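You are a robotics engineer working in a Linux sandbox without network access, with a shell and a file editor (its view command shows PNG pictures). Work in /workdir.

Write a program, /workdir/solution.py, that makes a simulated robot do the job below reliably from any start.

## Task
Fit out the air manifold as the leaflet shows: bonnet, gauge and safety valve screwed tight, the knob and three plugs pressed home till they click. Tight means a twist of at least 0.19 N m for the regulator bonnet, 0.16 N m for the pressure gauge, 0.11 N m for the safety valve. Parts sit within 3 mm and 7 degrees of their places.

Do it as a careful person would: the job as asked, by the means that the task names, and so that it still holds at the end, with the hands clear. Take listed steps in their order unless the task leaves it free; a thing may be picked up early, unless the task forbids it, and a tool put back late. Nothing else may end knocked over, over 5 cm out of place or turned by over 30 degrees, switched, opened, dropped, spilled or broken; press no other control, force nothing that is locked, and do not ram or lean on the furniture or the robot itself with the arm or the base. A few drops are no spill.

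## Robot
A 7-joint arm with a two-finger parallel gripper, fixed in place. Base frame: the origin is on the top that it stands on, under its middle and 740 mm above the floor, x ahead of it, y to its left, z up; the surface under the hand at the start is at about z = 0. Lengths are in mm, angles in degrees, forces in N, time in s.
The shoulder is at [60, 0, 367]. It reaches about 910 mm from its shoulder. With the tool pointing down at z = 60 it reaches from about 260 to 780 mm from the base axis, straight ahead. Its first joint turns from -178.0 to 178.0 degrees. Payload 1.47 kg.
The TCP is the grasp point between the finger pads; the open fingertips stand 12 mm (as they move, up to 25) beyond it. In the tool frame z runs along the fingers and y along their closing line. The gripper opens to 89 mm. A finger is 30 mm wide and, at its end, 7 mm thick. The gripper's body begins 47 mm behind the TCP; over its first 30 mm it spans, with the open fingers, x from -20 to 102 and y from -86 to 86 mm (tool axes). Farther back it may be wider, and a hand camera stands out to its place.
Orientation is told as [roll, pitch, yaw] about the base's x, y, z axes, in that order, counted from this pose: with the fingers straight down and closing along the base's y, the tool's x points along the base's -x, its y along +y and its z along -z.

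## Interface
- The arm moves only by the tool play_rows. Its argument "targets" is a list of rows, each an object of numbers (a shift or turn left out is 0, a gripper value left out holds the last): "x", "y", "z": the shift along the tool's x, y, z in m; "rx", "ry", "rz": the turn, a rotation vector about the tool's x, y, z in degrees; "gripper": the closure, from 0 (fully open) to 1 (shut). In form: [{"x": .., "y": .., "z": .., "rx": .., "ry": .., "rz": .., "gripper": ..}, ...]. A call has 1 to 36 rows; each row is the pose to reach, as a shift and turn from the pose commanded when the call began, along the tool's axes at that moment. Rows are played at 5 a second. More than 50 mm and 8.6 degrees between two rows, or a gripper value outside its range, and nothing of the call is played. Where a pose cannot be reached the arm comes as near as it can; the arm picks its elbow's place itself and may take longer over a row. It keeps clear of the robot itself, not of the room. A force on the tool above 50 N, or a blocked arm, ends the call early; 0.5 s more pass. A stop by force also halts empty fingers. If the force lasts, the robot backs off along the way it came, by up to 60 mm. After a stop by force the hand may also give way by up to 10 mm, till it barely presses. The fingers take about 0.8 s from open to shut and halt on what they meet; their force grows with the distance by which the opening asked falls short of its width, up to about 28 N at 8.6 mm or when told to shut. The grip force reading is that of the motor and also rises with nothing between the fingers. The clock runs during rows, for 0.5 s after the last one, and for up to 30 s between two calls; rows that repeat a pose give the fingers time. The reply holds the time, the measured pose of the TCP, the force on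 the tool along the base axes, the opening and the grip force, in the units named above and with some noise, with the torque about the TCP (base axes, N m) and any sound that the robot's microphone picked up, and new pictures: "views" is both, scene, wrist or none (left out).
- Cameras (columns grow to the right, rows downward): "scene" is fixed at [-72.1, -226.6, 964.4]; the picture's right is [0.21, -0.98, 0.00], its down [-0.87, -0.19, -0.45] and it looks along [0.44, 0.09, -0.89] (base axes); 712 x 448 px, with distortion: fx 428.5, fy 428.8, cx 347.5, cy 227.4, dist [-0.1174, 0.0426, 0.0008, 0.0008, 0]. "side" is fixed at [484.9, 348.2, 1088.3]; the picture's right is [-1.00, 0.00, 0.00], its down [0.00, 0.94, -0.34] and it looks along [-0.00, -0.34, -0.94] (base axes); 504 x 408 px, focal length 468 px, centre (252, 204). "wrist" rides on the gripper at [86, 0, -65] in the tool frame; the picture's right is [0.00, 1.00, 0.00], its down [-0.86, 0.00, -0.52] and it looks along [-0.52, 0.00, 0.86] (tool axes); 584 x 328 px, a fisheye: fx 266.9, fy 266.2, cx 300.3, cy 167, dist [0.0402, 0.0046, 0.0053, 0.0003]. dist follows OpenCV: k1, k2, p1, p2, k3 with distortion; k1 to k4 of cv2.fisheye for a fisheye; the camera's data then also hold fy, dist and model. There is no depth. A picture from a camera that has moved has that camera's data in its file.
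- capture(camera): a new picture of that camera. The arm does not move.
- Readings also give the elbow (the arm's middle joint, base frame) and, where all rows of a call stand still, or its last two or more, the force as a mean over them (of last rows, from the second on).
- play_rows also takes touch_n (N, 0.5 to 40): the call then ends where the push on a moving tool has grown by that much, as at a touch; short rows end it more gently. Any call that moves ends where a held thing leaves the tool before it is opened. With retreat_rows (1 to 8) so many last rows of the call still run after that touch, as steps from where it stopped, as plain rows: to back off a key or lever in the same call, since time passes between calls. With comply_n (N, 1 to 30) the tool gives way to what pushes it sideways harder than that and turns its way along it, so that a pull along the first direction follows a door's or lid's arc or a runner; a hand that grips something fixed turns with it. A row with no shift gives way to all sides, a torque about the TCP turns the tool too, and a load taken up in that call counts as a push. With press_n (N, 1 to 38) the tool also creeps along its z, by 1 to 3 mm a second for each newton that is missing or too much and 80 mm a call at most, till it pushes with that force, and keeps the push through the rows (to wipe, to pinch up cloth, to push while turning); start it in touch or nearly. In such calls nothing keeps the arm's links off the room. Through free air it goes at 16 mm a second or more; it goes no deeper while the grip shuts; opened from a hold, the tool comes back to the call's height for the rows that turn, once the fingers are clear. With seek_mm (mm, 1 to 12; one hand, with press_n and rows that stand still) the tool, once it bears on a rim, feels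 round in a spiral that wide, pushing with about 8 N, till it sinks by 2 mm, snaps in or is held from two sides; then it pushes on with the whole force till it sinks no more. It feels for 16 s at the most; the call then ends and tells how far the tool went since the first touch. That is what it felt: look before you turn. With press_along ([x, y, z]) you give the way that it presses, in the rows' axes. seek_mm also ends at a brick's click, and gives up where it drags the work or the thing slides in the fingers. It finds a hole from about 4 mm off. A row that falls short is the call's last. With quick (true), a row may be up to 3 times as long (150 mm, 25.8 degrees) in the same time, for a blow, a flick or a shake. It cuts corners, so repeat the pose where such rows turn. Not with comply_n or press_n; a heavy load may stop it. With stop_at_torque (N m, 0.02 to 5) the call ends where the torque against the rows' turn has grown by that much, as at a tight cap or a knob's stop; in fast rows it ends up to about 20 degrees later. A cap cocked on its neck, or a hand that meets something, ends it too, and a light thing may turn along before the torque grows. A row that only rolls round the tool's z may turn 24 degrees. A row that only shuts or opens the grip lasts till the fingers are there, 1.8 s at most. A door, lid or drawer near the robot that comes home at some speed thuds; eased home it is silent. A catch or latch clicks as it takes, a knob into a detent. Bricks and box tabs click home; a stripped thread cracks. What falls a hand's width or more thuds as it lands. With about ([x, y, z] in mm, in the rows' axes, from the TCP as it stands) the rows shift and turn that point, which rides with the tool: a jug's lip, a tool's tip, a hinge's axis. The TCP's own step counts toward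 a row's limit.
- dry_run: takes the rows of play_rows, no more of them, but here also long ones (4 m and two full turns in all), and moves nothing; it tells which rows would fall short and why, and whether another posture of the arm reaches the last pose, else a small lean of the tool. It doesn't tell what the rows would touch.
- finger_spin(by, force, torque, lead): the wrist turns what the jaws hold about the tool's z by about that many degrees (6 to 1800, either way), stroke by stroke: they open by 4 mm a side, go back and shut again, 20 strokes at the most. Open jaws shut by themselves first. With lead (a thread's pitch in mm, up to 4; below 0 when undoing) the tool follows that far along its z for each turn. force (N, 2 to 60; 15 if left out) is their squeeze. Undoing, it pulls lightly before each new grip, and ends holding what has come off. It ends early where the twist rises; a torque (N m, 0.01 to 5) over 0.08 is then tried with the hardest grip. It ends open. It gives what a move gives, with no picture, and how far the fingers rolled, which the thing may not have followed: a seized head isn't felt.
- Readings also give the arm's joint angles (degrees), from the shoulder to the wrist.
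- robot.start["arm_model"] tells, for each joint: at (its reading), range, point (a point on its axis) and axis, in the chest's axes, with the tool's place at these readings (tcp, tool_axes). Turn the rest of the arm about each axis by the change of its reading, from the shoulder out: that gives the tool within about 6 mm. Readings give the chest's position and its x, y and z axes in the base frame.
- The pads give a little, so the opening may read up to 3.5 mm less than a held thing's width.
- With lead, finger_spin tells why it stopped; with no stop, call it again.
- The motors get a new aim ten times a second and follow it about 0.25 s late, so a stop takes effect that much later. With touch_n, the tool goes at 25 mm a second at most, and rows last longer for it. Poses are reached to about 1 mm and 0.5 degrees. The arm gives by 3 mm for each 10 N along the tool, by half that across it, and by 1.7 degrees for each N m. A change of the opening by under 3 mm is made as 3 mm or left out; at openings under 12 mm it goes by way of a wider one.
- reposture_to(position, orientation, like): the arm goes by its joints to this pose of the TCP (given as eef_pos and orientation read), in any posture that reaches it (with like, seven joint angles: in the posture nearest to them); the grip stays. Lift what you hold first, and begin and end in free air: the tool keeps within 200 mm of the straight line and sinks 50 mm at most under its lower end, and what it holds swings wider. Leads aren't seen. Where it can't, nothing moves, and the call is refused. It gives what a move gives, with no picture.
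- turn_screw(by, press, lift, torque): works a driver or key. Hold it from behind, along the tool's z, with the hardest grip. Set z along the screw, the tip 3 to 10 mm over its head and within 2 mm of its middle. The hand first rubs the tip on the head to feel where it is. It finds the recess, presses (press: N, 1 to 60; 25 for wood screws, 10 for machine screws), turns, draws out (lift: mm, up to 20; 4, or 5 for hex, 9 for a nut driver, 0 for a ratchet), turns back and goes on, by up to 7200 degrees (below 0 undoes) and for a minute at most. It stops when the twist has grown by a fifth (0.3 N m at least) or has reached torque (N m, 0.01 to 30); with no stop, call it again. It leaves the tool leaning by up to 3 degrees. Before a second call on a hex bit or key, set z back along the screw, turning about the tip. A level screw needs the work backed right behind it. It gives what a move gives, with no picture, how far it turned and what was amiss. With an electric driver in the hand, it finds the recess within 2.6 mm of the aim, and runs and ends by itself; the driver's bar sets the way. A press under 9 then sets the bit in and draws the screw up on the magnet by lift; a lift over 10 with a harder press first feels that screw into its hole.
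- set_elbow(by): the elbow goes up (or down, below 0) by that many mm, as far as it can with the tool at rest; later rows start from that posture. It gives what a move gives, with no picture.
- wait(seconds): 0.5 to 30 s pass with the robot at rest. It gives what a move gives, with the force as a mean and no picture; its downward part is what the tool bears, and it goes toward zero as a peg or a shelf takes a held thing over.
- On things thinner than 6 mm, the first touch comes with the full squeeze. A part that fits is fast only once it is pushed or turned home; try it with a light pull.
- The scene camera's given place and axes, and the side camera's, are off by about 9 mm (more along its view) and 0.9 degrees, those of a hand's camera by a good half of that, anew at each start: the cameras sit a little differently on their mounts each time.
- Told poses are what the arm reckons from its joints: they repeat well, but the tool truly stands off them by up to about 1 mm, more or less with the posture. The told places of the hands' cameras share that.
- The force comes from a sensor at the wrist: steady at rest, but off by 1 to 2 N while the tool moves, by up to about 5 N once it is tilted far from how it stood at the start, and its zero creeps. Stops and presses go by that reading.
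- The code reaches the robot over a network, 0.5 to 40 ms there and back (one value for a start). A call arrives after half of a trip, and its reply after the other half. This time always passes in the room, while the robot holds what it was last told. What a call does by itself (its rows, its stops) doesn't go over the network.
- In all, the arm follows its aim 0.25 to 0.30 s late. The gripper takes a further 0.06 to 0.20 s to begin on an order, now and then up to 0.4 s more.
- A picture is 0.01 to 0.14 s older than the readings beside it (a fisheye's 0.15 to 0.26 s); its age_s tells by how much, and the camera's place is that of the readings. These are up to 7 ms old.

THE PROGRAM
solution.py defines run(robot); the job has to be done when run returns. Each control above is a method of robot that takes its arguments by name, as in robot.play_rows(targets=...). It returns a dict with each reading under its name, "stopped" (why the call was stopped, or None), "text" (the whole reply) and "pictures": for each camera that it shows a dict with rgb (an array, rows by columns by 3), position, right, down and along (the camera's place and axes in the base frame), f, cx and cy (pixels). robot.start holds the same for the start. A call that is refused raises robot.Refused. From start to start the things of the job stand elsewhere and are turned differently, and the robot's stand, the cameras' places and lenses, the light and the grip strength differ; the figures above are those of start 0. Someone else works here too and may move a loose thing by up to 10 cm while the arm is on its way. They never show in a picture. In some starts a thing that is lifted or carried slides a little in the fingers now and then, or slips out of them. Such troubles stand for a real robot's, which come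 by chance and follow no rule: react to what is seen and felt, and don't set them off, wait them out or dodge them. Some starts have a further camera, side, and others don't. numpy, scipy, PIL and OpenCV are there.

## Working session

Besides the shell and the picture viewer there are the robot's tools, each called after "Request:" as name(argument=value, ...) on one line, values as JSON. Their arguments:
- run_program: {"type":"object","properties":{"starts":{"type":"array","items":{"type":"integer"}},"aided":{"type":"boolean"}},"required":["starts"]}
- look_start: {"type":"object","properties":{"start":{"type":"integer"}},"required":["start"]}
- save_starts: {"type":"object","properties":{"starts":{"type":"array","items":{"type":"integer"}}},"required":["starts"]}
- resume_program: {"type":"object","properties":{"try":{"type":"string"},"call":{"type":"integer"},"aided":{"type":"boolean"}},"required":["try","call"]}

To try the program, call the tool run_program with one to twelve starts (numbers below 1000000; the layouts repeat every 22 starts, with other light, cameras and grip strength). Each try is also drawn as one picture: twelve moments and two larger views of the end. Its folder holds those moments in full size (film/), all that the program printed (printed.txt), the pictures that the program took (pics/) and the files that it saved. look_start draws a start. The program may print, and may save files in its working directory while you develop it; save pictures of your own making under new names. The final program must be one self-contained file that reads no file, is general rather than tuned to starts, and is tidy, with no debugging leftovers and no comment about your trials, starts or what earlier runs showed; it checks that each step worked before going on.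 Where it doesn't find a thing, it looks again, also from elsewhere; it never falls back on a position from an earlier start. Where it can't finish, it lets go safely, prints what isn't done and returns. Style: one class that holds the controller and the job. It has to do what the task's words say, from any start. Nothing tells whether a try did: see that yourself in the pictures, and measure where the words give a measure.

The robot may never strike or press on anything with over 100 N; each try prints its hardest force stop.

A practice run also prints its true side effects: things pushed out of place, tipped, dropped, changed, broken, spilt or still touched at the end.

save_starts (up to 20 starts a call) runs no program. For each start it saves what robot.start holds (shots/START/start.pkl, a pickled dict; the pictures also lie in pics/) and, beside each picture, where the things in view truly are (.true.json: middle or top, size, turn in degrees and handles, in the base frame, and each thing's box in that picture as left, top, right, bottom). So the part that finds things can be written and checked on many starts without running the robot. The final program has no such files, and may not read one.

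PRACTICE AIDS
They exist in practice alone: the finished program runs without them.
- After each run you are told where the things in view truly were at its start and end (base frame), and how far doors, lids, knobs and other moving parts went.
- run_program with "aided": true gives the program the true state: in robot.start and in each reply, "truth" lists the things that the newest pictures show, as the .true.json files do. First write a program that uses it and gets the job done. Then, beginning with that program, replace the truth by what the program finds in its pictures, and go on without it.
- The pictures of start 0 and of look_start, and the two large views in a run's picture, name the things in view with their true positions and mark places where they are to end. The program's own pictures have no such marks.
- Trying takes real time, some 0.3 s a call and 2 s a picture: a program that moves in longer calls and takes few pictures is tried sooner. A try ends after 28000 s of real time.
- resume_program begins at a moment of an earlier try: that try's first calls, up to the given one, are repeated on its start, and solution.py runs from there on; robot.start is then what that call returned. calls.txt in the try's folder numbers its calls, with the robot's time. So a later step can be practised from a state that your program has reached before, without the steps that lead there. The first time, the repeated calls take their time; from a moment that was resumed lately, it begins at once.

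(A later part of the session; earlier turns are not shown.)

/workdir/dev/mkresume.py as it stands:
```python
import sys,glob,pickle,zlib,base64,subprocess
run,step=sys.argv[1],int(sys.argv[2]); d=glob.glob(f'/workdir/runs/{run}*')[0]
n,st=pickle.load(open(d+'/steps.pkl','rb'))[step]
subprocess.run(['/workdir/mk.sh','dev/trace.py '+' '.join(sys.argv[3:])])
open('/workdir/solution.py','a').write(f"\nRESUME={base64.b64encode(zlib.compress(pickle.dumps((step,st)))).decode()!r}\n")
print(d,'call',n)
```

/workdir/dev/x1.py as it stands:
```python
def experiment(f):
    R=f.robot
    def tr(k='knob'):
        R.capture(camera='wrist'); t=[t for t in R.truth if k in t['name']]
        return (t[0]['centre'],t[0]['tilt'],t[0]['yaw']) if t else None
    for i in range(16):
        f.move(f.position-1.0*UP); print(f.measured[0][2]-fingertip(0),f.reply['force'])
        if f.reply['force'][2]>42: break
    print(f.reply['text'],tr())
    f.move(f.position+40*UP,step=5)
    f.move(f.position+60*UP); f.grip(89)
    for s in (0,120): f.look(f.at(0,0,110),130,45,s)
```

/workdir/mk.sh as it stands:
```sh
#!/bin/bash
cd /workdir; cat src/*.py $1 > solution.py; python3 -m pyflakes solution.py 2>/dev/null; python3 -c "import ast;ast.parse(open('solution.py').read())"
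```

```bash
cd /workdir; cut -c1-330 runs/023_start0/log.txt | grep -v 'inspect(\|last_look\| take \|  TRUE'
```

```text
#8-8 t391 plan(<bonnet [595.3 120.4  42. ] ax[  0   0 100] m0.88> [ 525.  -109.7   -0.2] 100) -> (<grip sl0 w38 c2 tipH50> <at [595.3 120.4  74. ] q[  13   30    0  110    0   40 -152] op52 c6> <final [ 525.  -109.7  112.8] q[-13  12   0 125   0  43 -13] op52 c9>)
    held w 38.0 TRUE [595.0, 121.0, 102.0] d[-0.4 -0.2  0.2] tilt 0 expect tilt 0
    held w 38.0 TRUE [525.0, -110.0, 165.0] d[-0.2 -0.1  0.5] tilt 0 expect tilt 0
    probe [ 525.  -109.7] dz 0.8 F [-0.4, -0.2, 0.4] True
#18-29 t424 put_in -> None
#1-29 t424 bring(bonnet 0) -> None
#29-34 t431 touch_top(<bonnet [ 525.  -109.7   76.3] ax[  0   0 100] m0.00>) -> 4.91
T0.01 270 270 270 128 118! 4 T0.15 4 T0.20 4 T0.25 4 T0.27 4 T0.30 4 T0.31 #35-85 t515 screw(<bonnet [ 525.  -109.7   76.3] ax[  0   0 100] m0.00> 4.91) -> 0.29
#86-91 t525 touch_top(<bonnet [ 525.  -109.7   76.3] ax[  0   0 100] m0.00>) -> 0.21
#29-92 t526 secure(<bonnet [ 525.  -109.7   76.3] ax[  0   0 100] m0.00>) -> None
#98-98 t532 plan(<knob [475.4   0.2  10. ] ax[  0   0 100] m0.85> [ 525.  -109.7   -0.2] 100) -> (<grip sl0 w39.0 c4 tipH5> <at [475.4   0.2  29. ] q[  0  19   0 140   0  21 -30] op53.0 c12> <final [ 525.  -109.7  135.2] q[ -13   13    0  126    0   41 -118] op53.0 c9>)
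    held w 38.0 TRUE [475.0, 0.0, 71.0] d[ 0.3  0.2 -0.4] tilt 0 expect tilt 0
    held w 38.0 TRUE [525.0, -110.0, 166.0] d[-0.1  0.4  0.1] tilt 0 expect tilt 0
    probe [ 525.  -109.7] dz -0.2 F [0.2, 0.3, 0.8] True
#109-119 t563 put_in -> None
#92-119 t563 bring(knob 0) -> None
#119-124 t570 touch_top(<knob [ 525.  -109.7  115.1] ax[  0   0 100] m0.00>) -> 1.31
   #125 play_rows stopped in row 18: the force on the tool changed by as much as was asked; the commanded pose now lies on the row's line, as far along as the tool got ['heard: snap'] [-0.6, 0.5, 2.2]
#124-128 t577 press(<knob [ 525.  -109.7  115.1] ax[  0   0 100] m0.00> 35) -> True
#119-129 t579 secure(<knob [ 525.  -109.7  115.1] ax[  0   0 100] m0.00>) -> None
#135-135 t586 plan(<gauge [ 643.8 -153.3   20.5] ax[  0   0 100] m0.85> [ 455.  -109.8   -0.2] 100) -> (<grip sl0 w44 c2 tipH20> <at [ 643.8 -153.3   43.4] q[ -15   43    0   94    0   43 -150] op58 c6> <final [ 455.  -109.8   73.2] q[-16  12   0 142   0  26 -46] op58 c14>)
    held w 43.9 TRUE [643.0, -154.0, 81.0] d[ 0.6  0.3 -0.2] tilt 0 expect tilt 0
    held w 43.9 TRUE [455.0, -110.0, 100.0] d[ 0.   0.6 -0.1] tilt 0 expect tilt 0
    probe [ 450.  -109.8] dz 4.6 F [0.0, 0.4, 0.4] True
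    probe [ 455.  -109.8] dz 0.3 F [0.0, 0.4, 0.2] True
#145-160 t621 put_in -> None
#129-160 t621 bring(gauge 70) -> None
#160-165 t628 touch_top(<gauge [ 455.  -109.8   44.3] ax[  0   0 100] m0.00>) -> 5.81
T0.01 90 90 90 90 90 90 90 90 90 90 90 90 74 16 90 90 65! 4 T0.13 4 T0.15 4 T0.16 4 T0.20 4 T0.26 #166-269 t771 screw(<gauge [ 455.  -109.8   44.3] ax[  0   0 100] m0.00> 5.81) -> 0.25
#270-275 t781 touch_top(<gauge [ 455.  -109.8   44.3] ax[  0   0 100] m0.00>) -> 0.41
#160-276 t782 secure(<gauge [ 455.  -109.8   44.3] ax[  0   0 100] m0.00>) -> None
#283-283 t791 plan(<valve [419.  119.6  11.5] ax[ -2 100  -7] m0.83> [ 395.  -109.8   -0.2] 100) -> (<grip sl60 w23.0 c28 tipH20> <at [418.9 127.   30.9] q[ 33  25   0 131 -38  51 -27] op37.0 c7> <final [ 395.  -129.7   61.7] q[ -45   37    0  117   39   80 -161] op32.0 c70>)
    held w 22.8 TRUE [419.0, 119.0, 71.0] d[-0.4  0.3  0.2] tilt 95 expect tilt 94
    held w 22.8 TRUE [395.0, -110.0, 106.0] d[ 0.1 -0.2  0. ] tilt 1 expect tilt 0
    probe [ 390.  -129.7] dz 4.3 F [1.7, -3.0, 1.6] True
    probe [ 395.  -129.7] dz -0.1 F [1.8, -3.0, 1.5] True
#293-308 t826 put_in -> None
#276-308 t826 bring(valve 130) -> None
#308-314 t834 touch_top(<valve [ 395.  -109.8   49.8] ax[  0   0 100] m0.00>) -> 6.01
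T0.01 115 115 115 115 115 115 115 115 115 115 52 63 115 40! 4 T0.10 4 T0.14 4 T0.13 4 T0.14 4 T0.17 4 T0.17 4 T0.22 #315-411 t959 screw(<valve [ 395.  -109.8   49.8] ax[  0   0 100] m0.00> 6.01) -> 0.21
#412-417 t969 touch_top(<valve [ 395.  -109.8   49.8] ax[  0   0 100] m0.00>) -> 0.61
#308-418 t970 secure(<valve [ 395.  -109.8   49.8] ax[  0   0 100] m0.00>) -> None
#425-425 t980 plan(<plug [194.  -31.4   9. ] ax[88 47  0] m0.77> [ 350.  -109.8   -0.2] 100) -> (<grip sl50 w18 c20 tipH22> <at [210.1 -22.8  30.8] q[  7   8   0 160 -17  51  -5] op32 c10> <final [ 344.4 -130.8   91.6] q[ -50   16    0  140   43   66 -158] op32 c86>)
    held w 17.9 TRUE [193.0, -32.0, 69.0] d[ 1.   0.6 -0.1] tilt 90 expect tilt 90
    held w 17.9 TRUE [350.0, -111.0, 123.0] d[0.4 0.7 0.8] tilt 0 expect tilt 0
    probe [ 344.4 -130.8] dz 3.6 F [1.9, -2.7, 0.7] True
    probe [ 345.6 -130.8] dz 7.4 F [1.8, -3.3, 1.4] True
    probe [ 343.8 -129.8] dz 4.4 F [2.7, -3.5, 0.2] True
    probe [ 345.  -131.9] dz 7.8 F [1.8, -2.8, 1.4] True
    probe [ 345.  -129.8] dz 6.8 F [2.1, -3.3, 1.0] True
    probe [ 343.1 -130.8] dz 6.7 F [2.8, -2.8, 1.8] True
    probe [ 343.8 -131.9] dz 7.2 F [2.0, -2.6, 1.6] True
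    probe [ 344.4 -133. ] dz 8.9 F [2.0, -2.9, 1.1] True
    probe [ 346.3 -129.8] dz 7.9 F [1.6, -3.2, 1.1] True
    probe [ 342.5 -129.8] dz 7.2 F [2.4, -3.3, 1.8] True
    probe [ 342.5 -131.9] dz 7.8 F [2.5, -2.8, 1.7] True
    probe [ 346.3 -131.9] dz 8.1 F [1.8, -3.1, 1.2] True
    probe [ 344.4 -130.8] dz 3.9 F [1.6, -2.6, 0.8] True
#436-495 t1075 put_in -> None
#418-495 t1075 bring(plug 175) -> None
#495-499 t1082 touch_top(<plug [ 350.  -109.8   64.8] ax[  0   0 100] m0.00>) -> 11.71
#495 t1082 secure(<plug [ 350.  -109.8   64.8] ax[  0   0 100] m0.00>) RAISED RuntimeError('the plug is not in its place')
Trying again: the plug is not in its place.
#509-509 t1092 plan(<plug [ 226.4 -299.8    9. ] ax[-78 -63   0] m0.80> [ 350.  -109.8   -0.2] 100) -> (<grip sl-90 w18 c2 tipH26> <at [ 221.4 -303.9   27. ] q[ -62   11    0  155    0   15 -101] op32 c27> <at [500.5  57.   27. ] q[   7   23    0  134    0   23 -143] op32 c32>)
    held w 17.7 TRUE [226.0, -299.0, 68.0] d[ 0.  -0.5  0.6] tilt 90 expect tilt 90
    held w 17.7 TRUE [495.0, 60.0, 69.0] d[ 0.4 -0.5 -0.1] tilt 90 expect tilt 90
#519-528 t1121 put_down -> None
#534-534 t1127 plan(<plug [494.9  59.9   9. ] ax[ 87 -49   0] m0.79> [ 350.  -109.8   -0.2] 200) -> (<grip sl-60 w18 c18 tipH25> <at [510.6  51.   31.1] q[   0   38    0  105   16   65 -161] op32 c32> <final [365.7 -94.2  91.3] q[  6  30   0 123 -33  83 -17] op23 c12>)
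    held w 17.7 TRUE [494.0, 60.0, 68.0] d[0.  0.3 1.2] tilt 90 expect tilt 90
    held w 17.7 TRUE [349.0, -110.0, 123.0] d[0.9 0.9 0.7] tilt 0 expect tilt 0
    probe [365.7 -94.2] dz 40.4 F [-0.2, 4.5, -0.1] True
    probe [366.9 -94.2] dz 39.4 F [-0.1, 4.6, -0.3] True
    probe [365.  -93.1] dz 38.0 F [-0.2, 4.8, -0.2] True
    probe [366.3 -95.3] dz 36.9 F [-0.2, 4.7, -0.1] True
    probe [366.3 -93.1] dz 36.8 F [-0.3, 4.6, -0.4] True
    probe [364.4 -94.2] dz 36.5 F [-0.1, 4.9, 0.6] True
    probe [365.  -95.3] dz 36.2 F [0.0, 4.9, 0.2] True
    probe [365.7 -96.4] dz 36.2 F [-0.3, 5.0, 0.7] True
    probe [367.5 -93.1] dz 36.1 F [-0.2, 4.8, 0.6] True
    probe [363.8 -93.1] dz 36.2 F [-0.2, 4.9, 0.5] True
    probe [363.8 -95.3] dz 36.1 F [-0.3, 5.0, 0.7] True
    probe [367.5 -95.3] dz 36.1 F [-0.3, 5.1, 0.6] True
    probe [365.7 -92. ] dz 36.2 F [-0.1, 5.1, 0.6] True
    probe [368.2 -94.2] dz 36.0 F [-0.2, 5.0, 0.6] True
    probe [364.4 -92. ] dz 36.0 F [-0.2, 5.1, 0.7] True
    probe [366.9 -96.4] dz 35.8 F [-0.4, 5.1, 0.7] True
    probe [366.9 -92. ] dz 35.8 F [-0.1, 5.0, 0.4] True
    probe [363.2 -94.2] dz 36.0 F [-0.1, 5.1, 0.6] True
    probe [364.4 -96.4] dz 35.7 F [-0.3, 5.0, 0.6] True
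    probe [365.  -97.4] dz 35.8 F [-0.3, 5.1, 0.6] True
    probe [368.8 -93.1] dz 35.9 F [-0.2, 5.0, 0.5] True
    probe [363.2 -92. ] dz 35.8 F [0.1, 5.2, 0.5] True
    probe [366.3 -97.4] dz 35.6 F [-0.3, 5.1, 0.7] True
    probe [362.5 -93.1] dz 35.7 F [-0.1, 4.9, 0.6] True
    probe [368.2 -92. ] dz 35.7 F [-0.2, 4.9, 0.4] True
    probe [368.2 -96.4] dz 35.8 F [-0.2, 4.9, 0.7] True
    probe [366.3 -90.9] dz 35.7 F [-0.1, 5.1, 0.7] True
    probe [362.5 -95.3] dz 36.0 F [0.1, 5.0, 0.6] True
    probe [363.2 -96.4] dz 35.6 F [-0.1, 5.1, 0.6] True
    probe [368.8 -95.3] dz 35.3 F [0.1, 5.1, 0.8] True
    probe [365.  -90.9] dz 35.7 F [-0.2, 4.9, 0.6] True
    probe [363.8 -90.9] dz 35.6 F [-0.3, 4.9, 0.8] True
    probe [367.5 -97.4] dz 35.6 F [-0.1, 5.1, 0.7] True
    probe [369.4 -94.2] dz 35.4 F [0.1, 4.9, 0.6] True
    probe [367.5 -90.9] dz 35.6 F [-0.2, 5.1, 0.6] True
    probe [361.9 -94.2] dz 35.6 F [0.1, 5.2, 0.6] True
    probe [363.8 -97.4] dz 35.5 F [0.2, 5.1, 0.5] True
    probe [365.7 -98.5] dz 35.2 F [-0.1, 4.9, 0.7] True
    probe [369.4 -92. ] dz 35.5 F [-0.1, 5.0, 0.6] True
    probe [361.9 -92. ] dz 35.6 F [0.0, 5.1, 0.5] True
    probe [361.9 -96.4] dz 35.4 F [0.0, 5.3, 0.6] True
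    probe [369.4 -96.4] dz 35.3 F [0.1, 5.1, 0.8] True
    probe [365.7 -89.9] dz 35.6 F [-0.1, 5.1, 0.7] True
    probe [364.4 -98.5] dz 35.5 F [0.2, 5.0, 0.5] True
    probe [362.5 -90.9] dz 35.5 F [-0.1, 5.0, 0.4] True
    probe [370.  -93.1] dz 35.3 F [0.1, 5.0, 0.7] True
    probe [366.9 -98.5] dz 35.1 F [-0.1, 5.1, 0.7] True
#544-738 t1332 put_in -> None
#500-738 t1332 bring(plug 175) -> None
#738-743 t1340 touch_top(<plug [ 350.  -109.8   64.8] ax[  0   0 100] m0.00>) -> 4.61
   #744 play_rows stopped in row 18: the force on the tool changed by as much as was asked; the commanded pose now lies on the row's line, as far along as the tool got ['heard: snap'] [0.4, 1.7, 1.5]
#743-747 t1349 press(<plug [ 350.  -109.8   64.8] ax[  0   0 100] m0.00> 35) -> True
#738-748 t1350 secure(<plug [ 350.  -109.8   64.8] ax[  0   0 100] m0.00>) -> None
#755-755 t1359 plan(<plug [  63.3 -251.6    9. ] ax[-53 -85   0] m0.82> [ 310.  -109.9   -0.2] 100) -> (<grip sl50 w18 c20 tipH22> <at [  53.6 -267.1   30.8] q[-101   22    0  137   15   60    8] op32 c8> <final [ 304.4 -130.9   91.6] q[ -55   13    0  144   40   66 -161] op32 c70>)
    held w 17.9 TRUE [64.0, -251.0, 69.0] d[-0.5  0.6 -0.2] tilt 90 expect tilt 90
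    held w 17.9 TRUE [309.0, -110.0, 124.0] d[0.7 0.7 0.1] tilt 1 expect tilt 0
    probe [ 304.4 -130.9] dz 2.4 F [3.1, -2.8, 0.6] True
    probe [ 305.6 -130.9] dz 5.7 F [1.9, -3.0, 1.1] True
    probe [ 303.8 -129.8] dz 6.1 F [2.1, -3.2, 1.7] True
    probe [ 305. -132.] dz 5.7 F [1.9, -2.6, 1.1] True
    probe [ 305.  -129.8] dz 5.8 F [2.2, -3.2, 1.0] True
    probe [ 303.1 -130.9] dz 6.2 F [2.8, -2.8, 1.7] True
    probe [ 303.8 -132. ] dz 6.2 F [2.8, -2.6, 1.9] True
    probe [ 304.4 -133. ] dz 6.5 F [2.5, -2.4, 1.2] True
    probe [ 306.3 -129.8] dz 6.7 F [1.9, -3.1, 1.3] True
    probe [ 304.4 -130.9] dz 3.0 F [2.1, -2.8, 1.2] True
#765-812 t1437 put_in -> None
#748-812 t1437 bring(plug 215) -> None
#812-816 t1444 touch_top(<plug [ 310.  -109.9   64.8] ax[  0   0 100] m0.00>) -> 11.71
#812 t1444 secure(<plug [ 310.  -109.9   64.8] ax[  0   0 100] m0.00>) RAISED RuntimeError('the plug is not in its place')
Trying again: the plug is not in its place.
#828-828 t1459 plan(<plug [ 411.3 -149.4    9. ] ax[-97  23   0] m0.79> [ 310.  -109.9   -0.2] 100) -> (<grip slNone w41.0 c51 tipH19> <at [ 409.9 -159.3   25.8] q[-24  16   0 146   0  18  72] op50.0 c39> <at [502.8  54.1  25.8] q[  7  23   0 134   0  23  43] op55.0 c31>)
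    held w 39.6 TRUE [411.0, -151.0, 69.0] d[0.3 1.  0.1] tilt 89 expect tilt 90
    held w 39.6 TRUE [495.0, 60.0, 69.0] d[-0.1  0.6 -0. ] tilt 89 expect tilt 90
#840-848 t1488 put_down -> None
#857-857 t1499 plan(<plug [488.5  65.9   9. ] ax[-68 -73   0] m0.80> [ 310.  -109.9   -0.2] 200) -> (<grip sl-60 w18 c18 tipH25> <at [476.2  52.7  31.1] q[   6   18    0  142  100   20 -138] op32 c46> <final [315.7 -88.5  91.3] q[ 17  15   0 149 -52  69 -14] op23 c10>)
    held w 17.7 TRUE [488.0, 66.0, 69.0] d[-0.2 -0.3 -0.1] tilt 90 expect tilt 90
    held w 17.7 TRUE [310.0, -111.0, 123.0] d[0.4 0.7 0.7] tilt 0 expect tilt 0
    probe [315.7 -88.5] dz 38.6 F [0.1, 4.9, 0.5] True
    probe [317.  -88.5] dz 37.3 F [0.0, 4.8, 0.5] True
    probe [315.1 -87.4] dz 37.3 F [0.1, 5.1, 0.9] True
    probe [316.4 -89.6] dz 37.0 F [0.0, 5.0, 1.0] True
    probe [316.4 -87.4] dz 37.0 F [0.1, 4.9, 0.9] True
    probe [314.5 -88.5] dz 36.7 F [0.0, 4.9, 0.8] True
    probe [315.1 -89.6] dz 36.4 F [0.1, 5.0, 1.2] True
    probe [315.7 -90.7] dz 36.3 F [0.2, 5.2, 1.3] True
    probe [317.6 -87.4] dz 36.2 F [0.1, 5.1, 1.3] True
    probe [313.9 -87.4] dz 36.2 F [0.1, 4.8, 0.8] True
    probe [313.9 -89.6] dz 36.1 F [0.2, 5.1, 1.5] True
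    probe [317.6 -89.6] dz 36.1 F [0.0, 5.2, 1.1] True
    probe [315.7 -86.3] dz 36.2 F [0.0, 5.2, 1.1] True
    probe [318.2 -88.5] dz 35.7 F [0.0, 5.2, 1.3] True
    probe [314.5 -86.3] dz 35.9 F [0.1, 5.0, 0.9] True
    probe [317.  -90.7] dz 36.0 F [0.2, 4.7, 1.1] True
    probe [317.  -86.3] dz 36.0 F [-0.1, 5.0, 1.0] True
    probe [313.2 -88.5] dz 36.0 F [0.1, 5.0, 1.1] True
    probe [314.5 -90.7] dz 35.9 F [0.0, 4.9, 1.1] True
    probe [315.1 -91.7] dz 35.6 F [0.1, 5.1, 1.3] True
    probe [318.9 -87.4] dz 35.7 F [0.0, 5.0, 1.1] True
    probe [313.2 -86.3] dz 35.8 F [0.0, 5.1, 1.0] True
    probe [316.4 -91.7] dz 35.7 F [0.1, 5.0, 1.1] True
    probe [312.6 -87.4] dz 35.9 F [0.0, 5.1, 1.1] True
    probe [318.2 -86.3] dz 35.7 F [0.0, 5.0, 1.1] True
    probe [318.2 -90.7] dz 35.6 F [0.0, 5.3, 1.4] True
    probe [316.4 -85.2] dz 35.6 F [0.0, 5.1, 1.2] True
    probe [312.6 -89.6] dz 35.8 F [-0.1, 5.3, 1.1] True
    probe [313.2 -90.7] dz 35.7 F [0.0, 5.3, 1.5] True
    probe [318.9 -89.6] dz 35.6 F [0.0, 5.3, 1.6] True
    probe [315.1 -85.2] dz 35.5 F [-0.1, 5.2, 1.1] True
    probe [313.9 -85.2] dz 35.5 F [0.0, 5.2, 1.1] True
    probe [317.6 -91.7] dz 35.2 F [-0.1, 5.4, 1.4] True
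    probe [319.5 -88.5] dz 35.3 F [-0.1, 5.2, 1.2] True
    probe [317.6 -85.2] dz 35.5 F [-0.1, 5.1, 1.2] True
    probe [312.  -88.5] dz 35.4 F [0.1, 5.3, 1.2] True
    probe [313.9 -91.7] dz 35.3 F [0.0, 5.3, 1.4] True
    probe [315.7 -92.8] dz 35.2 F [-0.2, 5.3, 0.9] True
    probe [319.5 -86.3] dz 35.2 F [-0.1, 5.3, 1.0] True
    probe [312.  -86.3] dz 35.2 F [-0.1, 5.3, 1.1] True
    probe [312.  -90.7] dz 35.3 F [-0.1, 5.3, 1.2] True
    probe [319.5 -90.7] dz 35.1 F [-0.2, 5.3, 1.4] True
    probe [315.7 -84.2] dz 35.4 F [-0.2, 4.9, 1.0] True
    probe [314.5 -92.8] dz 35.2 F [0.1, 5.3, 1.3] True
    probe [312.6 -85.2] dz 35.4 F [-0.2, 5.1, 1.1] True
    probe [320.1 -87.4] dz 35.0 F [-0.1, 5.2, 1.0] True
    probe [317.  -92.8] dz 35.1 F [0.1, 5.4, 1.3] True
    probe [318.9 -85.2] dz 35.1 F [-0.2, 5.2, 1.0] True
    probe [311.4 -87.4] dz 35.2 F [-0.2, 5.1, 1.0] True
    probe [311.4 -89.6] dz 35.1 F [-0.1, 5.3, 0.9] True
    probe [318.9 -91.7] dz 35.2 F [-0.1, 5.4, 1.3] True
    probe [317.  -84.2] dz 35.2 F [-0.2, 5.2, 0.9] True
    probe [320.1 -89.6] dz 35.2 F [-0.4, 5.2, 0.9] True
    probe [314.5 -84.2] dz 35.4 F [-0.2, 5.3, 0.8] True
    probe [312.6 -91.7] dz 35.1 F [-0.2, 5.4, 0.8] True
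    probe [320.7 -88.5] dz 35.1 F [-0.2, 5.2, 0.8] True
< truncated lines 206-455 >
...2.6 -89.6] dz 34.7 F [0.3, 5.3, 0.6] True
    probe [313.2 -90.7] dz 34.7 F [0.5, 5.0, 0.6] True
    probe [318.9 -89.6] dz 34.6 F [0.2, 5.2, 0.6] True
    probe [315.1 -85.2] dz 34.8 F [0.3, 5.2, 0.5] True
    probe [313.9 -85.2] dz 34.8 F [0.3, 5.2, 0.6] True
    probe [317.6 -91.7] dz 34.6 F [0.3, 5.4, 1.0] True
    probe [319.5 -88.5] dz 34.6 F [0.1, 5.2, 0.6] True
    probe [317.6 -85.2] dz 34.7 F [0.2, 5.1, 0.6] True
    probe [312.  -88.5] dz 34.6 F [0.3, 5.2, 0.6] True
    probe [313.9 -91.7] dz 34.4 F [0.5, 5.4, 1.3] True
    probe [315.7 -92.8] dz 34.6 F [0.5, 5.3, 1.1] True
    probe [319.5 -86.3] dz 34.7 F [0.2, 5.2, 0.6] True
    probe [312.  -86.3] dz 34.7 F [0.2, 5.3, 0.7] True
    probe [312.  -90.7] dz 34.6 F [0.3, 5.2, 0.6] True
    probe [319.5 -90.7] dz 34.6 F [0.3, 5.4, 1.1] True
    probe [315.7 -84.2] dz 35.0 F [0.4, 5.4, 1.1] True
    probe [314.5 -92.8] dz 34.6 F [0.3, 5.2, 0.7] True
    probe [312.6 -85.2] dz 34.7 F [0.3, 5.2, 0.5] True
    probe [320.1 -87.4] dz 34.8 F [0.3, 5.3, 1.2] True
    probe [317.  -92.8] dz 34.7 F [0.4, 5.2, 0.7] True
    probe [318.9 -85.2] dz 34.6 F [0.2, 5.3, 0.6] True
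    probe [311.4 -87.4] dz 34.9 F [0.5, 5.6, 0.9] True
    probe [311.4 -89.6] dz 34.7 F [0.5, 5.2, 0.6] True
    probe [318.9 -91.7] dz 34.5 F [0.4, 5.3, 0.6] True
    probe [317.  -84.2] dz 34.5 F [0.3, 5.2, 0.8] True
    probe [320.1 -89.6] dz 34.5 F [0.4, 5.2, 0.8] True
    probe [314.5 -84.2] dz 34.7 F [0.5, 5.3, 0.7] True
    probe [312.6 -91.7] dz 34.8 F [0.4, 5.3, 0.7] True
    probe [320.7 -88.5] dz 34.5 F [0.6, 5.0, 0.5] True
    probe [313.2 -84.2] dz 34.8 F [0.5, 5.2, 0.8] True
    probe [318.2 -92.8] dz 34.7 F [0.5, 5.4, 1.3] True
    probe [318.2 -84.2] dz 34.7 F [0.4, 5.2, 0.7] True
    probe [310.7 -88.5] dz 34.6 F [0.8, 5.4, 1.1] True
    probe [313.2 -92.8] dz 34.5 F [0.6, 5.3, 0.8] True
#2001 t2893 put_in(<final [315.7 -88.5  91.3] q[ 17  15   0 149 -52  69 -14] op23 c20>) RAISED RuntimeError('the plug does not go in')
#1985 t2893 bring(plug 215) RAISED RuntimeError('the plug does not go in')
Trying again: the plug does not go in.
    held w 17.7 TRUE [455.0, 120.0, 69.0] d[-0.  -0.2 -0.1] tilt 90 expect tilt 90
#2250-2258 t2907 put_down -> None
#2264-2264 t2913 plan(<plug [454.3 120.1   9. ] ax[ 51 -86   0] m0.83> [ 310.  -109.9   -0.2] 100) -> (<grip sl-60 w18 c18 tipH25> <at [463.5 104.6  31.1] q[   4   27    0  126   36   48 -147] op32 c3> <final [ 294.4 -125.5   91.3] q[-68  11   0 157  61  66  13] op32 c16>)
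    held w 17.7 TRUE [455.0, 120.0, 70.0] d[ 0.  -0.2 -0.7] tilt 90 expect tilt 90
    held w 17.7 TRUE [310.0, -110.0, 123.0] d[ 0.1 -0.   0.5] tilt 1 expect tilt 0
    probe [ 294.4 -125.5] dz 35.0 F [2.7, -3.1, 2.5] True
    probe [ 295.6 -125.5] dz 35.0 F [2.7, -3.2, 2.5] True
    probe [ 293.8 -124.4] dz 35.1 F [2.8, -3.2, 2.4] True
    probe [ 295.  -126.6] dz 35.0 F [2.7, -3.2, 2.8] True
    probe [ 295.  -124.4] dz 35.0 F [2.8, -3.1, 2.8] True
    probe [ 293.1 -125.5] dz 35.1 F [2.8, -3.1, 2.4] True
    probe [ 293.8 -126.6] dz 35.0 F [2.9, -3.3, 2.9] True
    probe [ 294.4 -127.7] dz 35.0 F [2.9, -3.3, 2.3] True
    probe [ 296.3 -124.4] dz 35.0 F [2.9, -3.2, 2.3] True
    probe [ 292.5 -124.4] dz 34.9 F [2.8, -3.2, 2.3] True
    probe [ 292.5 -126.6] dz 35.0 F [2.6, -3.2, 2.3] True
    probe [ 296.3 -126.6] dz 34.8 F [2.5, -3.3, 2.3] True
    probe [ 294.4 -123.3] dz 35.0 F [2.6, -3.3, 2.5] True
    probe [ 296.9 -125.5] dz 35.1 F [2.5, -3.1, 2.3] True
    probe [ 293.1 -123.3] dz 35.2 F [2.7, -3.1, 2.1] True
    probe [ 295.6 -127.7] dz 35.0 F [2.7, -3.1, 2.3] True
    probe [ 295.6 -123.3] dz 35.1 F [2.6, -3.2, 2.3] True
    probe [ 291.9 -125.5] dz 34.9 F [2.5, -3.3, 2.7] True
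    probe [ 293.1 -127.7] dz 35.0 F [2.7, -3.0, 2.4] True
    probe [ 293.8 -128.7] dz 35.0 F [2.5, -3.1, 2.3] True
    probe [ 297.5 -124.4] dz 34.9 F [2.5, -3.1, 2.4] True
    probe [ 291.9 -123.3] dz 35.1 F [2.7, -3.1, 2.3] True
    probe [ 295.  -128.7] dz 34.9 F [2.7, -3.1, 2.4] True
    probe [ 291.3 -124.4] dz 34.9 F [2.6, -3.1, 2.4] True
    probe [ 296.9 -123.3] dz 35.1 F [2.6, -3.1, 2.4] True
    probe [ 296.9 -127.7] dz 35.0 F [2.5, -3.0, 2.3] True
    probe [ 295.  -122.2] dz 35.1 F [2.6, -3.2, 2.2] True
    probe [ 291.3 -126.6] dz 34.9 F [2.9, -3.1, 2.2] True
    probe [ 291.9 -127.7] dz 35.2 F [2.7, -2.9, 2.2] True
    probe [ 297.5 -126.6] dz 34.9 F [2.5, -3.1, 2.5] True
    probe [ 293.8 -122.2] dz 34.9 F [2.7, -3.0, 2.4] True
    probe [ 292.5 -122.2] dz 35.1 F [2.8, -3.1, 2.2] True
    probe [ 296.3 -128.7] dz 35.2 F [2.7, -3.1, 2.1] True
    probe [ 298.1 -125.5] dz 35.0 F [2.6, -3.1, 2.3] True
    probe [ 296.3 -122.2] dz 35.1 F [2.5, -3.3, 2.4] True
    probe [ 290.6 -125.5] dz 35.0 F [2.6, -3.2, 2.5] True
    probe [ 292.5 -128.7] dz 34.9 F [2.6, -3.2, 2.2] True
    probe [ 294.4 -129.8] dz 35.2 F [2.6, -3.2, 2.2] True
    probe [ 298.1 -123.3] dz 35.0 F [2.8, -3.2, 2.1] True
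    probe [ 290.6 -123.3] dz 35.1 F [2.9, -3.4, 2.2] True
    probe [ 290.6 -127.7] dz 35.1 F [2.8, -3.1, 2.2] True
    probe [ 298.1 -127.7] dz 35.2 F [2.7, -2.9, 2.3] True
    probe [ 294.4 -121.2] dz 35.1 F [2.6, -3.2, 2.3] True
    probe [ 293.1 -129.8] dz 35.0 F [2.7, -3.0, 2.3] True
    probe [ 291.3 -122.2] dz 34.9 F [2.6, -3.2, 2.5] True
    probe [ 298.8 -124.4] dz 34.9 F [2.6, -3.1, 2.2] True
    probe [ 295.6 -129.8] dz 35.0 F [2.7, -3.0, 2.2] True
    probe [ 297.5 -122.2] dz 35.0 F [2.7, -3.1, 2.1] True
    probe [ 290.  -124.4] dz 35.0 F [2.7, -3.3, 2.2] True
    probe [ 290.  -126.6] dz 35.2 F [2.7, -3.1, 2.3] True
    probe [ 297.5 -128.7] dz 35.0 F [2.8, -3.0, 2.2] True
    probe [ 295.6 -121.2] dz 35.2 F [2.8, -3.0, 2.1] True
    probe [ 298.8 -126.6] dz 35.0 F [2.5, -2.9, 2.3] True
    probe [ 293.1 -121.2] dz 35.2 F [2.6, -2.9, 2.2] True
    probe [ 291.3 -128.7] dz 35.1 F [2.8, -3.0, 2.2] True
    probe [ 299.4 -125.5] dz 35.0 F [2.5, -3.0, 2.3] True
    probe [ 291.9 -121.2] dz 35.2 F [2.7, -3.2, 2.4] True
    probe [ 296.9 -129.8] dz 35.1 F [2.6, -2.9, 2.2] True
    probe [ 296.9 -121.2] dz 35.1 F [2.6, -3.0, 2.2] True
    probe [ 289.4 -125.5] dz 35.2 F [2.7, -3.1, 2.2] True
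    probe [ 291.9 -129.8] dz 35.0 F [2.4, -3.0, 2.3] True
#2274 t3166 put_in(<final [ 294.4 -125.5   91.3] q[-68  11   0 157  61  66  13] op32 c16>) RAISED RuntimeError('the plug does not go in')
#2258 t3166 bring(plug 215) RAISED RuntimeError('the plug does not go in')
Trying again: the plug does not go in.
    held w 17.7 TRUE [455.0, 121.0, 69.0] d[ 0.1 -1.1 -0.7] tilt 91 expect tilt 90
#2524-2533 t3182 put_down -> None
#2539-2539 t3188 plan(<plug [454.9 120.9   9. ] ax[   3 -100    0] m0.88> [ 310.  -109.9   -0.2] 100) -> (<grip sl-60 w18 c18 tipH25> <at [455.4 102.8  31.1] q[   5   20    0  138   59   35 -140] op32 c6> <final [315.7 -88.5  91.3] q[ 17  15   0 149 -52  69 -14] op23 c21>)
    held w 17.7 TRUE [455.0, 121.0, 68.0] d[-0.8 -0.5  0.7] tilt 90 expect tilt 90
    held w 17.7 TRUE [310.0, -111.0, 123.0] d[0.2 0.8 0.7] tilt 1 expect tilt 0
    probe [315.7 -88.5] dz 34.8 F [0.2, 5.7, 0.9] True
    probe [317.  -88.5] dz 34.5 F [0.4, 5.9, 1.0] True
    probe [315.1 -87.4] dz 34.7 F [0.4, 5.7, 1.0] True
    probe [316.4 -89.6] dz 34.7 F [0.3, 5.5, 0.5] True
    probe [316.4 -87.4] dz 34.6 F [0.1, 5.5, 0.5] True
    probe [314.5 -88.5] dz 34.6 F [0.4, 5.5, 0.6] True
    probe [315.1 -89.6] dz 34.7 F [0.2, 5.6, 0.5] True
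    probe [315.7 -90.7] dz 34.8 F [0.5, 5.6, 0.8] True
    probe [317.6 -87.4] dz 34.7 F [0.2, 5.8, 0.9] True
    probe [313.9 -87.4] dz 34.8 F [0.2, 5.5, 0.8] True
    probe [313.9 -89.6] dz 34.6 F [0.5, 5.6, 1.2] True
    probe [317.6 -89.6] dz 34.7 F [0.2, 5.5, 0.6] True
    probe [315.7 -86.3] dz 34.6 F [0.3, 5.6, 0.8] True
    probe [318.2 -88.5] dz 34.6 F [0.3, 5.6, 0.5] True
    probe [314.5 -86.3] dz 34.7 F [0.3, 5.3, 0.4] True
    probe [317.  -90.7] dz 34.6 F [0.3, 5.7, 1.0] True
    probe [317.  -86.3] dz 34.5 F [0.2, 5.6, 0.3] True
    probe [313.2 -88.5] dz 34.7 F [0.3, 5.5, 1.0] True
    probe [314.5 -90.7] dz 34.6 F [0.3, 5.5, 1.0] True
    probe [315.1 -91.7] dz 34.6 F [0.3, 5.6, 1.1] True
    probe [318.9 -87.4] dz 34.7 F [0.1, 5.5, 0.6] True
    probe [313.2 -86.3] dz 34.6 F [0.2, 5.4, 0.4] True
    probe [316.4 -91.7] dz 34.7 F [0.2, 5.6, 0.9] True
    probe [312.6 -87.4] dz 34.7 F [0.3, 5.5, 0.5] True
    probe [318.2 -86.3] dz 34.5 F [0.2, 5.5, 0.4] True
    probe [318.2 -90.7] dz 34.5 F [0.2, 5.7, 0.9] True
    probe [316.4 -85.2] dz 34.5 F [0.1, 5.5, 0.4] True
    probe [312.6 -89.6] dz 34.6 F [0.3, 5.5, 0.5] True
    probe [313.2 -90.7] dz 34.6 F [0.2, 5.4, 0.5] True
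    probe [318.9 -89.6] dz 34.6 F [0.2, 5.5, 0.5] True
    probe [315.1 -85.2] dz 34.8 F [0.3, 5.4, 0.4] True
    probe [313.9 -85.2] dz 34.5 F [0.4, 5.7, 0.9] True
    probe [317.6 -91.7] dz 34.6 F [0.2, 5.7, 0.9] True
    probe [319.5 -88.5] dz 34.7 F [0.4, 5.5, 1.0] True
    probe [317.6 -85.2] dz 34.6 F [0.2, 5.5, 0.2] True
    probe [312.  -88.5] dz 34.7 F [0.2, 5.4, 0.5] True
    probe [313.9 -91.7] dz 34.5 F [0.4, 5.7, 0.9] True
    probe [315.7 -92.8] dz 34.7 F [0.5, 5.5, 0.9] True
    probe [319.5 -86.3] dz 34.5 F [0.4, 5.4, 0.4] True
    probe [312.  -86.3] dz 34.8 F [0.4, 5.5, 0.5] True
    probe [312.  -90.7] dz 34.8 F [0.2, 5.7, 1.1] True
    probe [319.5 -90.7] dz 34.6 F [0.3, 5.6, 0.3] True
    probe [315.7 -84.2] dz 34.6 F [0.4, 5.6, 0.8] True
    probe [314.5 -92.8] dz 34.6 F [0.5, 5.7, 0.7] True
    probe [312.6 -85.2] dz 34.7 F [0.6, 5.2, 0.4] True
    probe [320.1 -87.4] dz 34.5 F [0.5, 5.5, 1.0] True
    probe [317.  -92.8] dz 34.5 F [0.6, 5.4, 0.8] True
    probe [318.9 -85.2] dz 34.6 F [0.4, 5.2, 0.6] True
    probe [311.4 -87.4] dz 34.7 F [0.5, 5.4, 0.7] True
    probe [311.4 -89.6] dz 34.5 F [0.4, 5.2, 0.4] True
    probe [318.9 -91.7] dz 34.3 F [0.4, 5.5, 0.9] True
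    probe [317.  -84.2] dz 34.7 F [0.2, 5.4, 0.4] True
    probe [320.1 -89.6] dz 34.4 F [0.2, 5.4, 0.4] True
    probe [314.5 -84.2] dz 34.4 F [0.2, 5.5, 0.5] True
    probe [312.6 -91.7] dz 34.6 F [0.3, 5.5, 0.9] True
    probe [320.7 -88.5] dz 34.4 F [0.4, 5.6, 0.8] True
    probe [313.2 -84.2] dz 34.7 F [0.3, 5.4, 0.3] True
    probe [318.2 -92.8] dz 34.6 F [0.4, 5.6, 0.8] True
    probe [318.2 -84.2] dz 34.8 F [0.2, 5.6, 0.4] True
    probe [310.7 -88.5] dz 34.7 F [0.4, 5.5, 0.5] True
    probe [313.2 -92.8] dz 34.7 F [0.3, 5.5, 0.8] True
#2549 t3442 put_in(<final [315.7 -88.5  91.3] q[ 17  15   0 149 -52  69 -14] op23 c21>) RAISED RuntimeError('the plug does not go in')
#2533 t3442 bring(plug 215) RAISED RuntimeError('the plug does not go in')
Trying again: the plug does not go in.
    held w 17.7 TRUE [455.0, 120.0, 68.0] d[-0.1 -0.1  0.8] tilt 90 expect tilt 90
#2798-2806 t3456 put_down -> None
#2806-2826 t3478 survey() -> None
#2832-2832 t3486 plan(<plug [454.8 119.6   9. ] ax[ 51 -86   0] m0.83> [ 310.  -109.9   -0.2] 100) -> (<grip sl-60 w18 c18 tipH25> <at [464.1 104.2  31.1] q[   3   27    0  126   36   48 -147] op32 c7> <final [315.7 -88.5  91.3] q[ 17  15   0 149 -52  69 -14] op23 c20>)
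    held w 17.7 TRUE [455.0, 119.0, 69.0] d[-0.3  0.5 -0.1] tilt 90 expect tilt 90
    held w 17.7 TRUE [310.0, -110.0, 124.0] d[-0.1  0.8 -0.8] tilt 1 expect tilt 0
    probe [315.7 -88.5] dz 33.8 F [0.4, 5.4, 0.4] True
    probe [317.  -88.5] dz 33.9 F [0.4, 5.5, 0.3] True
    probe [315.1 -87.4] dz 33.8 F [0.6, 5.5, 0.3] True
    probe [316.4 -89.6] dz 34.0 F [0.5, 5.5, 0.3] True
    probe [316.4 -87.4] dz 34.0 F [0.4, 5.4, 0.3] True
    probe [314.5 -88.5] dz 33.7 F [0.6, 5.7, 0.2] True
    probe [315.1 -89.6] dz 33.9 F [0.5, 5.6, 0.3] True
    probe [315.7 -90.7] dz 33.9 F [0.4, 5.7, 0.3] True
    probe [317.6 -87.4] dz 33.8 F [0.5, 5.6, 0.8] True
    probe [313.9 -87.4] dz 33.8 F [0.7, 5.6, 0.7] True
    probe [313.9 -89.6] dz 33.9 F [0.7, 5.8, 0.7] True
    probe [317.6 -89.6] dz 33.7 F [0.7, 5.4, 0.2] True
    probe [315.7 -86.3] dz 34.0 F [0.4, 5.6, 0.2] True
    probe [318.2 -88.5] dz 33.8 F [0.5, 5.6, 0.3] True
    probe [314.5 -86.3] dz 34.0 F [0.6, 5.4, 0.4] True
    probe [317.  -90.7] dz 33.9 F [0.6, 5.5, 0.0] True
    probe [317.  -86.3] dz 33.8 F [0.7, 5.5, 0.2] True
    probe [313.2 -88.5] dz 33.9 F [0.6, 5.5, 0.1] True
    probe [314.5 -90.7] dz 34.0 F [0.6, 5.8, 0.3] True
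    probe [315.1 -91.7] dz 34.1 F [0.7, 5.6, 0.3] True
    probe [318.9 -87.4] dz 33.8 F [0.5, 5.7, 0.1] True
    probe [313.2 -86.3] dz 33.8 F [0.8, 5.6, 0.3] True
    probe [316.4 -91.7] dz 34.0 F [0.7, 5.4, -0.3] True
    probe [312.6 -87.4] dz 34.0 F [0.9, 5.5, 0.1] True
    probe [318.2 -86.3] dz 34.0 F [0.6, 5.5, 0.2] True
    probe [318.2 -90.7] dz 33.9 F [0.6, 5.7, 0.3] True
    probe [316.4 -85.2] dz 33.9 F [0.6, 5.8, 0.6] True
    probe [312.6 -89.6] dz 33.8 F [0.8, 5.6, 0.6] True
    probe [313.2 -90.7] dz 34.0 F [0.9, 5.7, 0.7] True
    probe [318.9 -89.6] dz 33.9 F [0.6, 5.6, 0.3] True
    probe [315.1 -85.2] dz 34.0 F [0.7, 5.6, 0.6] True
    probe [313.9 -85.2] dz 34.1 F [1.0, 5.7, 0.4] True
    probe [317.6 -91.7] dz 33.8 F [0.8, 5.4, 0.1] True
    probe [319.5 -88.5] dz 33.9 F [0.8, 5.6, 0.5] True
    probe [317.6 -85.2] dz 34.0 F [0.8, 5.5, 0.2] True
    probe [312.  -88.5] dz 34.1 F [1.0, 5.7, 0.6] True
    probe [313.9 -91.7] dz 33.9 F [0.8, 5.3, 0.3] True
    probe [315.7 -92.8] dz 33.9 F [0.8, 5.5, 0.1] True
    probe [319.5 -86.3] dz 34.0 F [0.8, 5.6, 0.3] True
    probe [312.  -86.3] dz 33.9 F [0.7, 5.4, 0.1] True
    probe [312.  -90.7] dz 33.8 F [0.6, 5.7, 0.2] True
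    probe [319.5 -90.7] dz 34.0 F [0.6, 5.4, 0.2] True
    probe [315.7 -84.2] dz 33.9 F [0.8, 5.6, 0.7] True
    probe [314.5 -92.8] dz 33.8 F [1.0, 5.6, 0.5] True
    probe [312.6 -85.2] dz 33.9 F [0.5, 5.3, 0.1] True
    probe [320.1 -87.4] dz 33.9 F [0.7, 5.5, 0.2] True
    probe [317.  -92.8] dz 33.9 F [0.8, 5.6, 0.2] True
    probe [318.9 -85.2] dz 33.9 F [0.7, 5.5, 0.2] True
    probe [311.4 -87.4] dz 34.0 F [0.6, 5.5, 0.2] True
    probe [311.4 -89.6] dz 33.9 F [0.8, 5.6, 0.4] True
    probe [318.9 -91.7] dz 33.9 F [0.7, 5.8, 0.6] True
    probe [317.  -84.2] dz 34.0 F [0.7, 5.8, 0.6] True
    probe [320.1 -89.6] dz 34.0 F [0.5, 5.5, 0.1] True
    probe [314.5 -84.2] dz 34.0 F [0.6, 5.5, 0.3] True
    probe [312.6 -91.7] dz 33.9 F [0.8, 5.5, 0.0] True
    probe [320.7 -88.5] dz 33.9 F [0.8, 5.6, 0.1] True
    probe [313.2 -84.2] dz 34.1 F [0.8, 5.6, 0.2] True
    probe [318.2 -92.8] dz 34.0 F [0.8, 5.4, 0.1] True
    probe [318.2 -84.2] dz 34.0 F [0.9, 5.4, 0.2] True
    probe [310.7 -88.5] dz 34.0 F [0.9, 5.4, 0.0] True
    probe [313.2 -92.8] dz 33.9 F [1.0, 5.5, 0.4] True
#2842 t3741 put_in(<final [315.7 -88.5  91.3] q[ 17  15   0 149 -52  69 -14] op23 c20>) RAISED RuntimeError('the plug does not go in')
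#2826 t3741 bring(plug 215) RAISED RuntimeError('the plug does not go in')
Trying again: the plug does not go in.
    held w 17.7 TRUE [455.0, 120.0, 68.0] d[-0.3 -0.   0.4] tilt 90 expect tilt 90
#3091-3099 t3754 put_down -> None
Not done: plug, plug (the plug does not go in).
```

```bash
cd /workdir; for d in runs/01[4-9]_start0 runs/02*; do echo $d $(stat -c '%y' $d/solution.py | cut -c12-19) $(stat -c '%y' $d/film.png | cut -c12-19) $(tail -1 $d/calls.txt); done; stat -c '%y %n' src/h_job.py solution.py /tmp/t4_after.txt dev/x1.py dev/mkresume.py; nproc; ls runs
```

```text
runs/014_start0 14:15:53 00:00:00 115 150.2 s capture
runs/017_start0 15:16:16 00:00:00 288 429.3 s capture
runs/018_start0 15:39:29 00:00:00 260 383.7 s play_rows
runs/019_start0 15:48:16 00:00:00 764 965.3 s play_rows
runs/020_start0 16:03:46 00:00:00 497 630.8 s wait
runs/021_start0 16:11:21 00:00:00 756 915.9 s capture
runs/022_start0 16:23:13 00:00:00 784 942.9 s capture
runs/023_start0 16:27:52 00:00:00 3360 3755.6 s play_rows
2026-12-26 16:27:33.373395595 +0000 src/h_job.py
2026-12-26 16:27:33.513236740 +0000 solution.py
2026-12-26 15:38:30.433112605 +0000 /tmp/t4_after.txt
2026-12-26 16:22:52.547212703 +0000 dev/x1.py
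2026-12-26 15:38:54.924999980 +0000 dev/mkresume.py
2
003_start0
004_start0
005_start16
006_start0
007_start0
008_start0
009_start0
010_start0
011_start15
011_start16
011_start18
011_start19
012_start0
013_start0
014_start0
014_start12
014_start7
015_start23
015_start24
015_start25
015_start26
015_start27
015_start28
015_start30
015_start31
015_start32
015_start33
016_start35
016_start36
016_start37
016_start38
016_start39
016_start40
016_start41
016_start42
016_start43
017_start0
018_start0
019_start0
020_start0
021_start0
022_start0
023_start0
```

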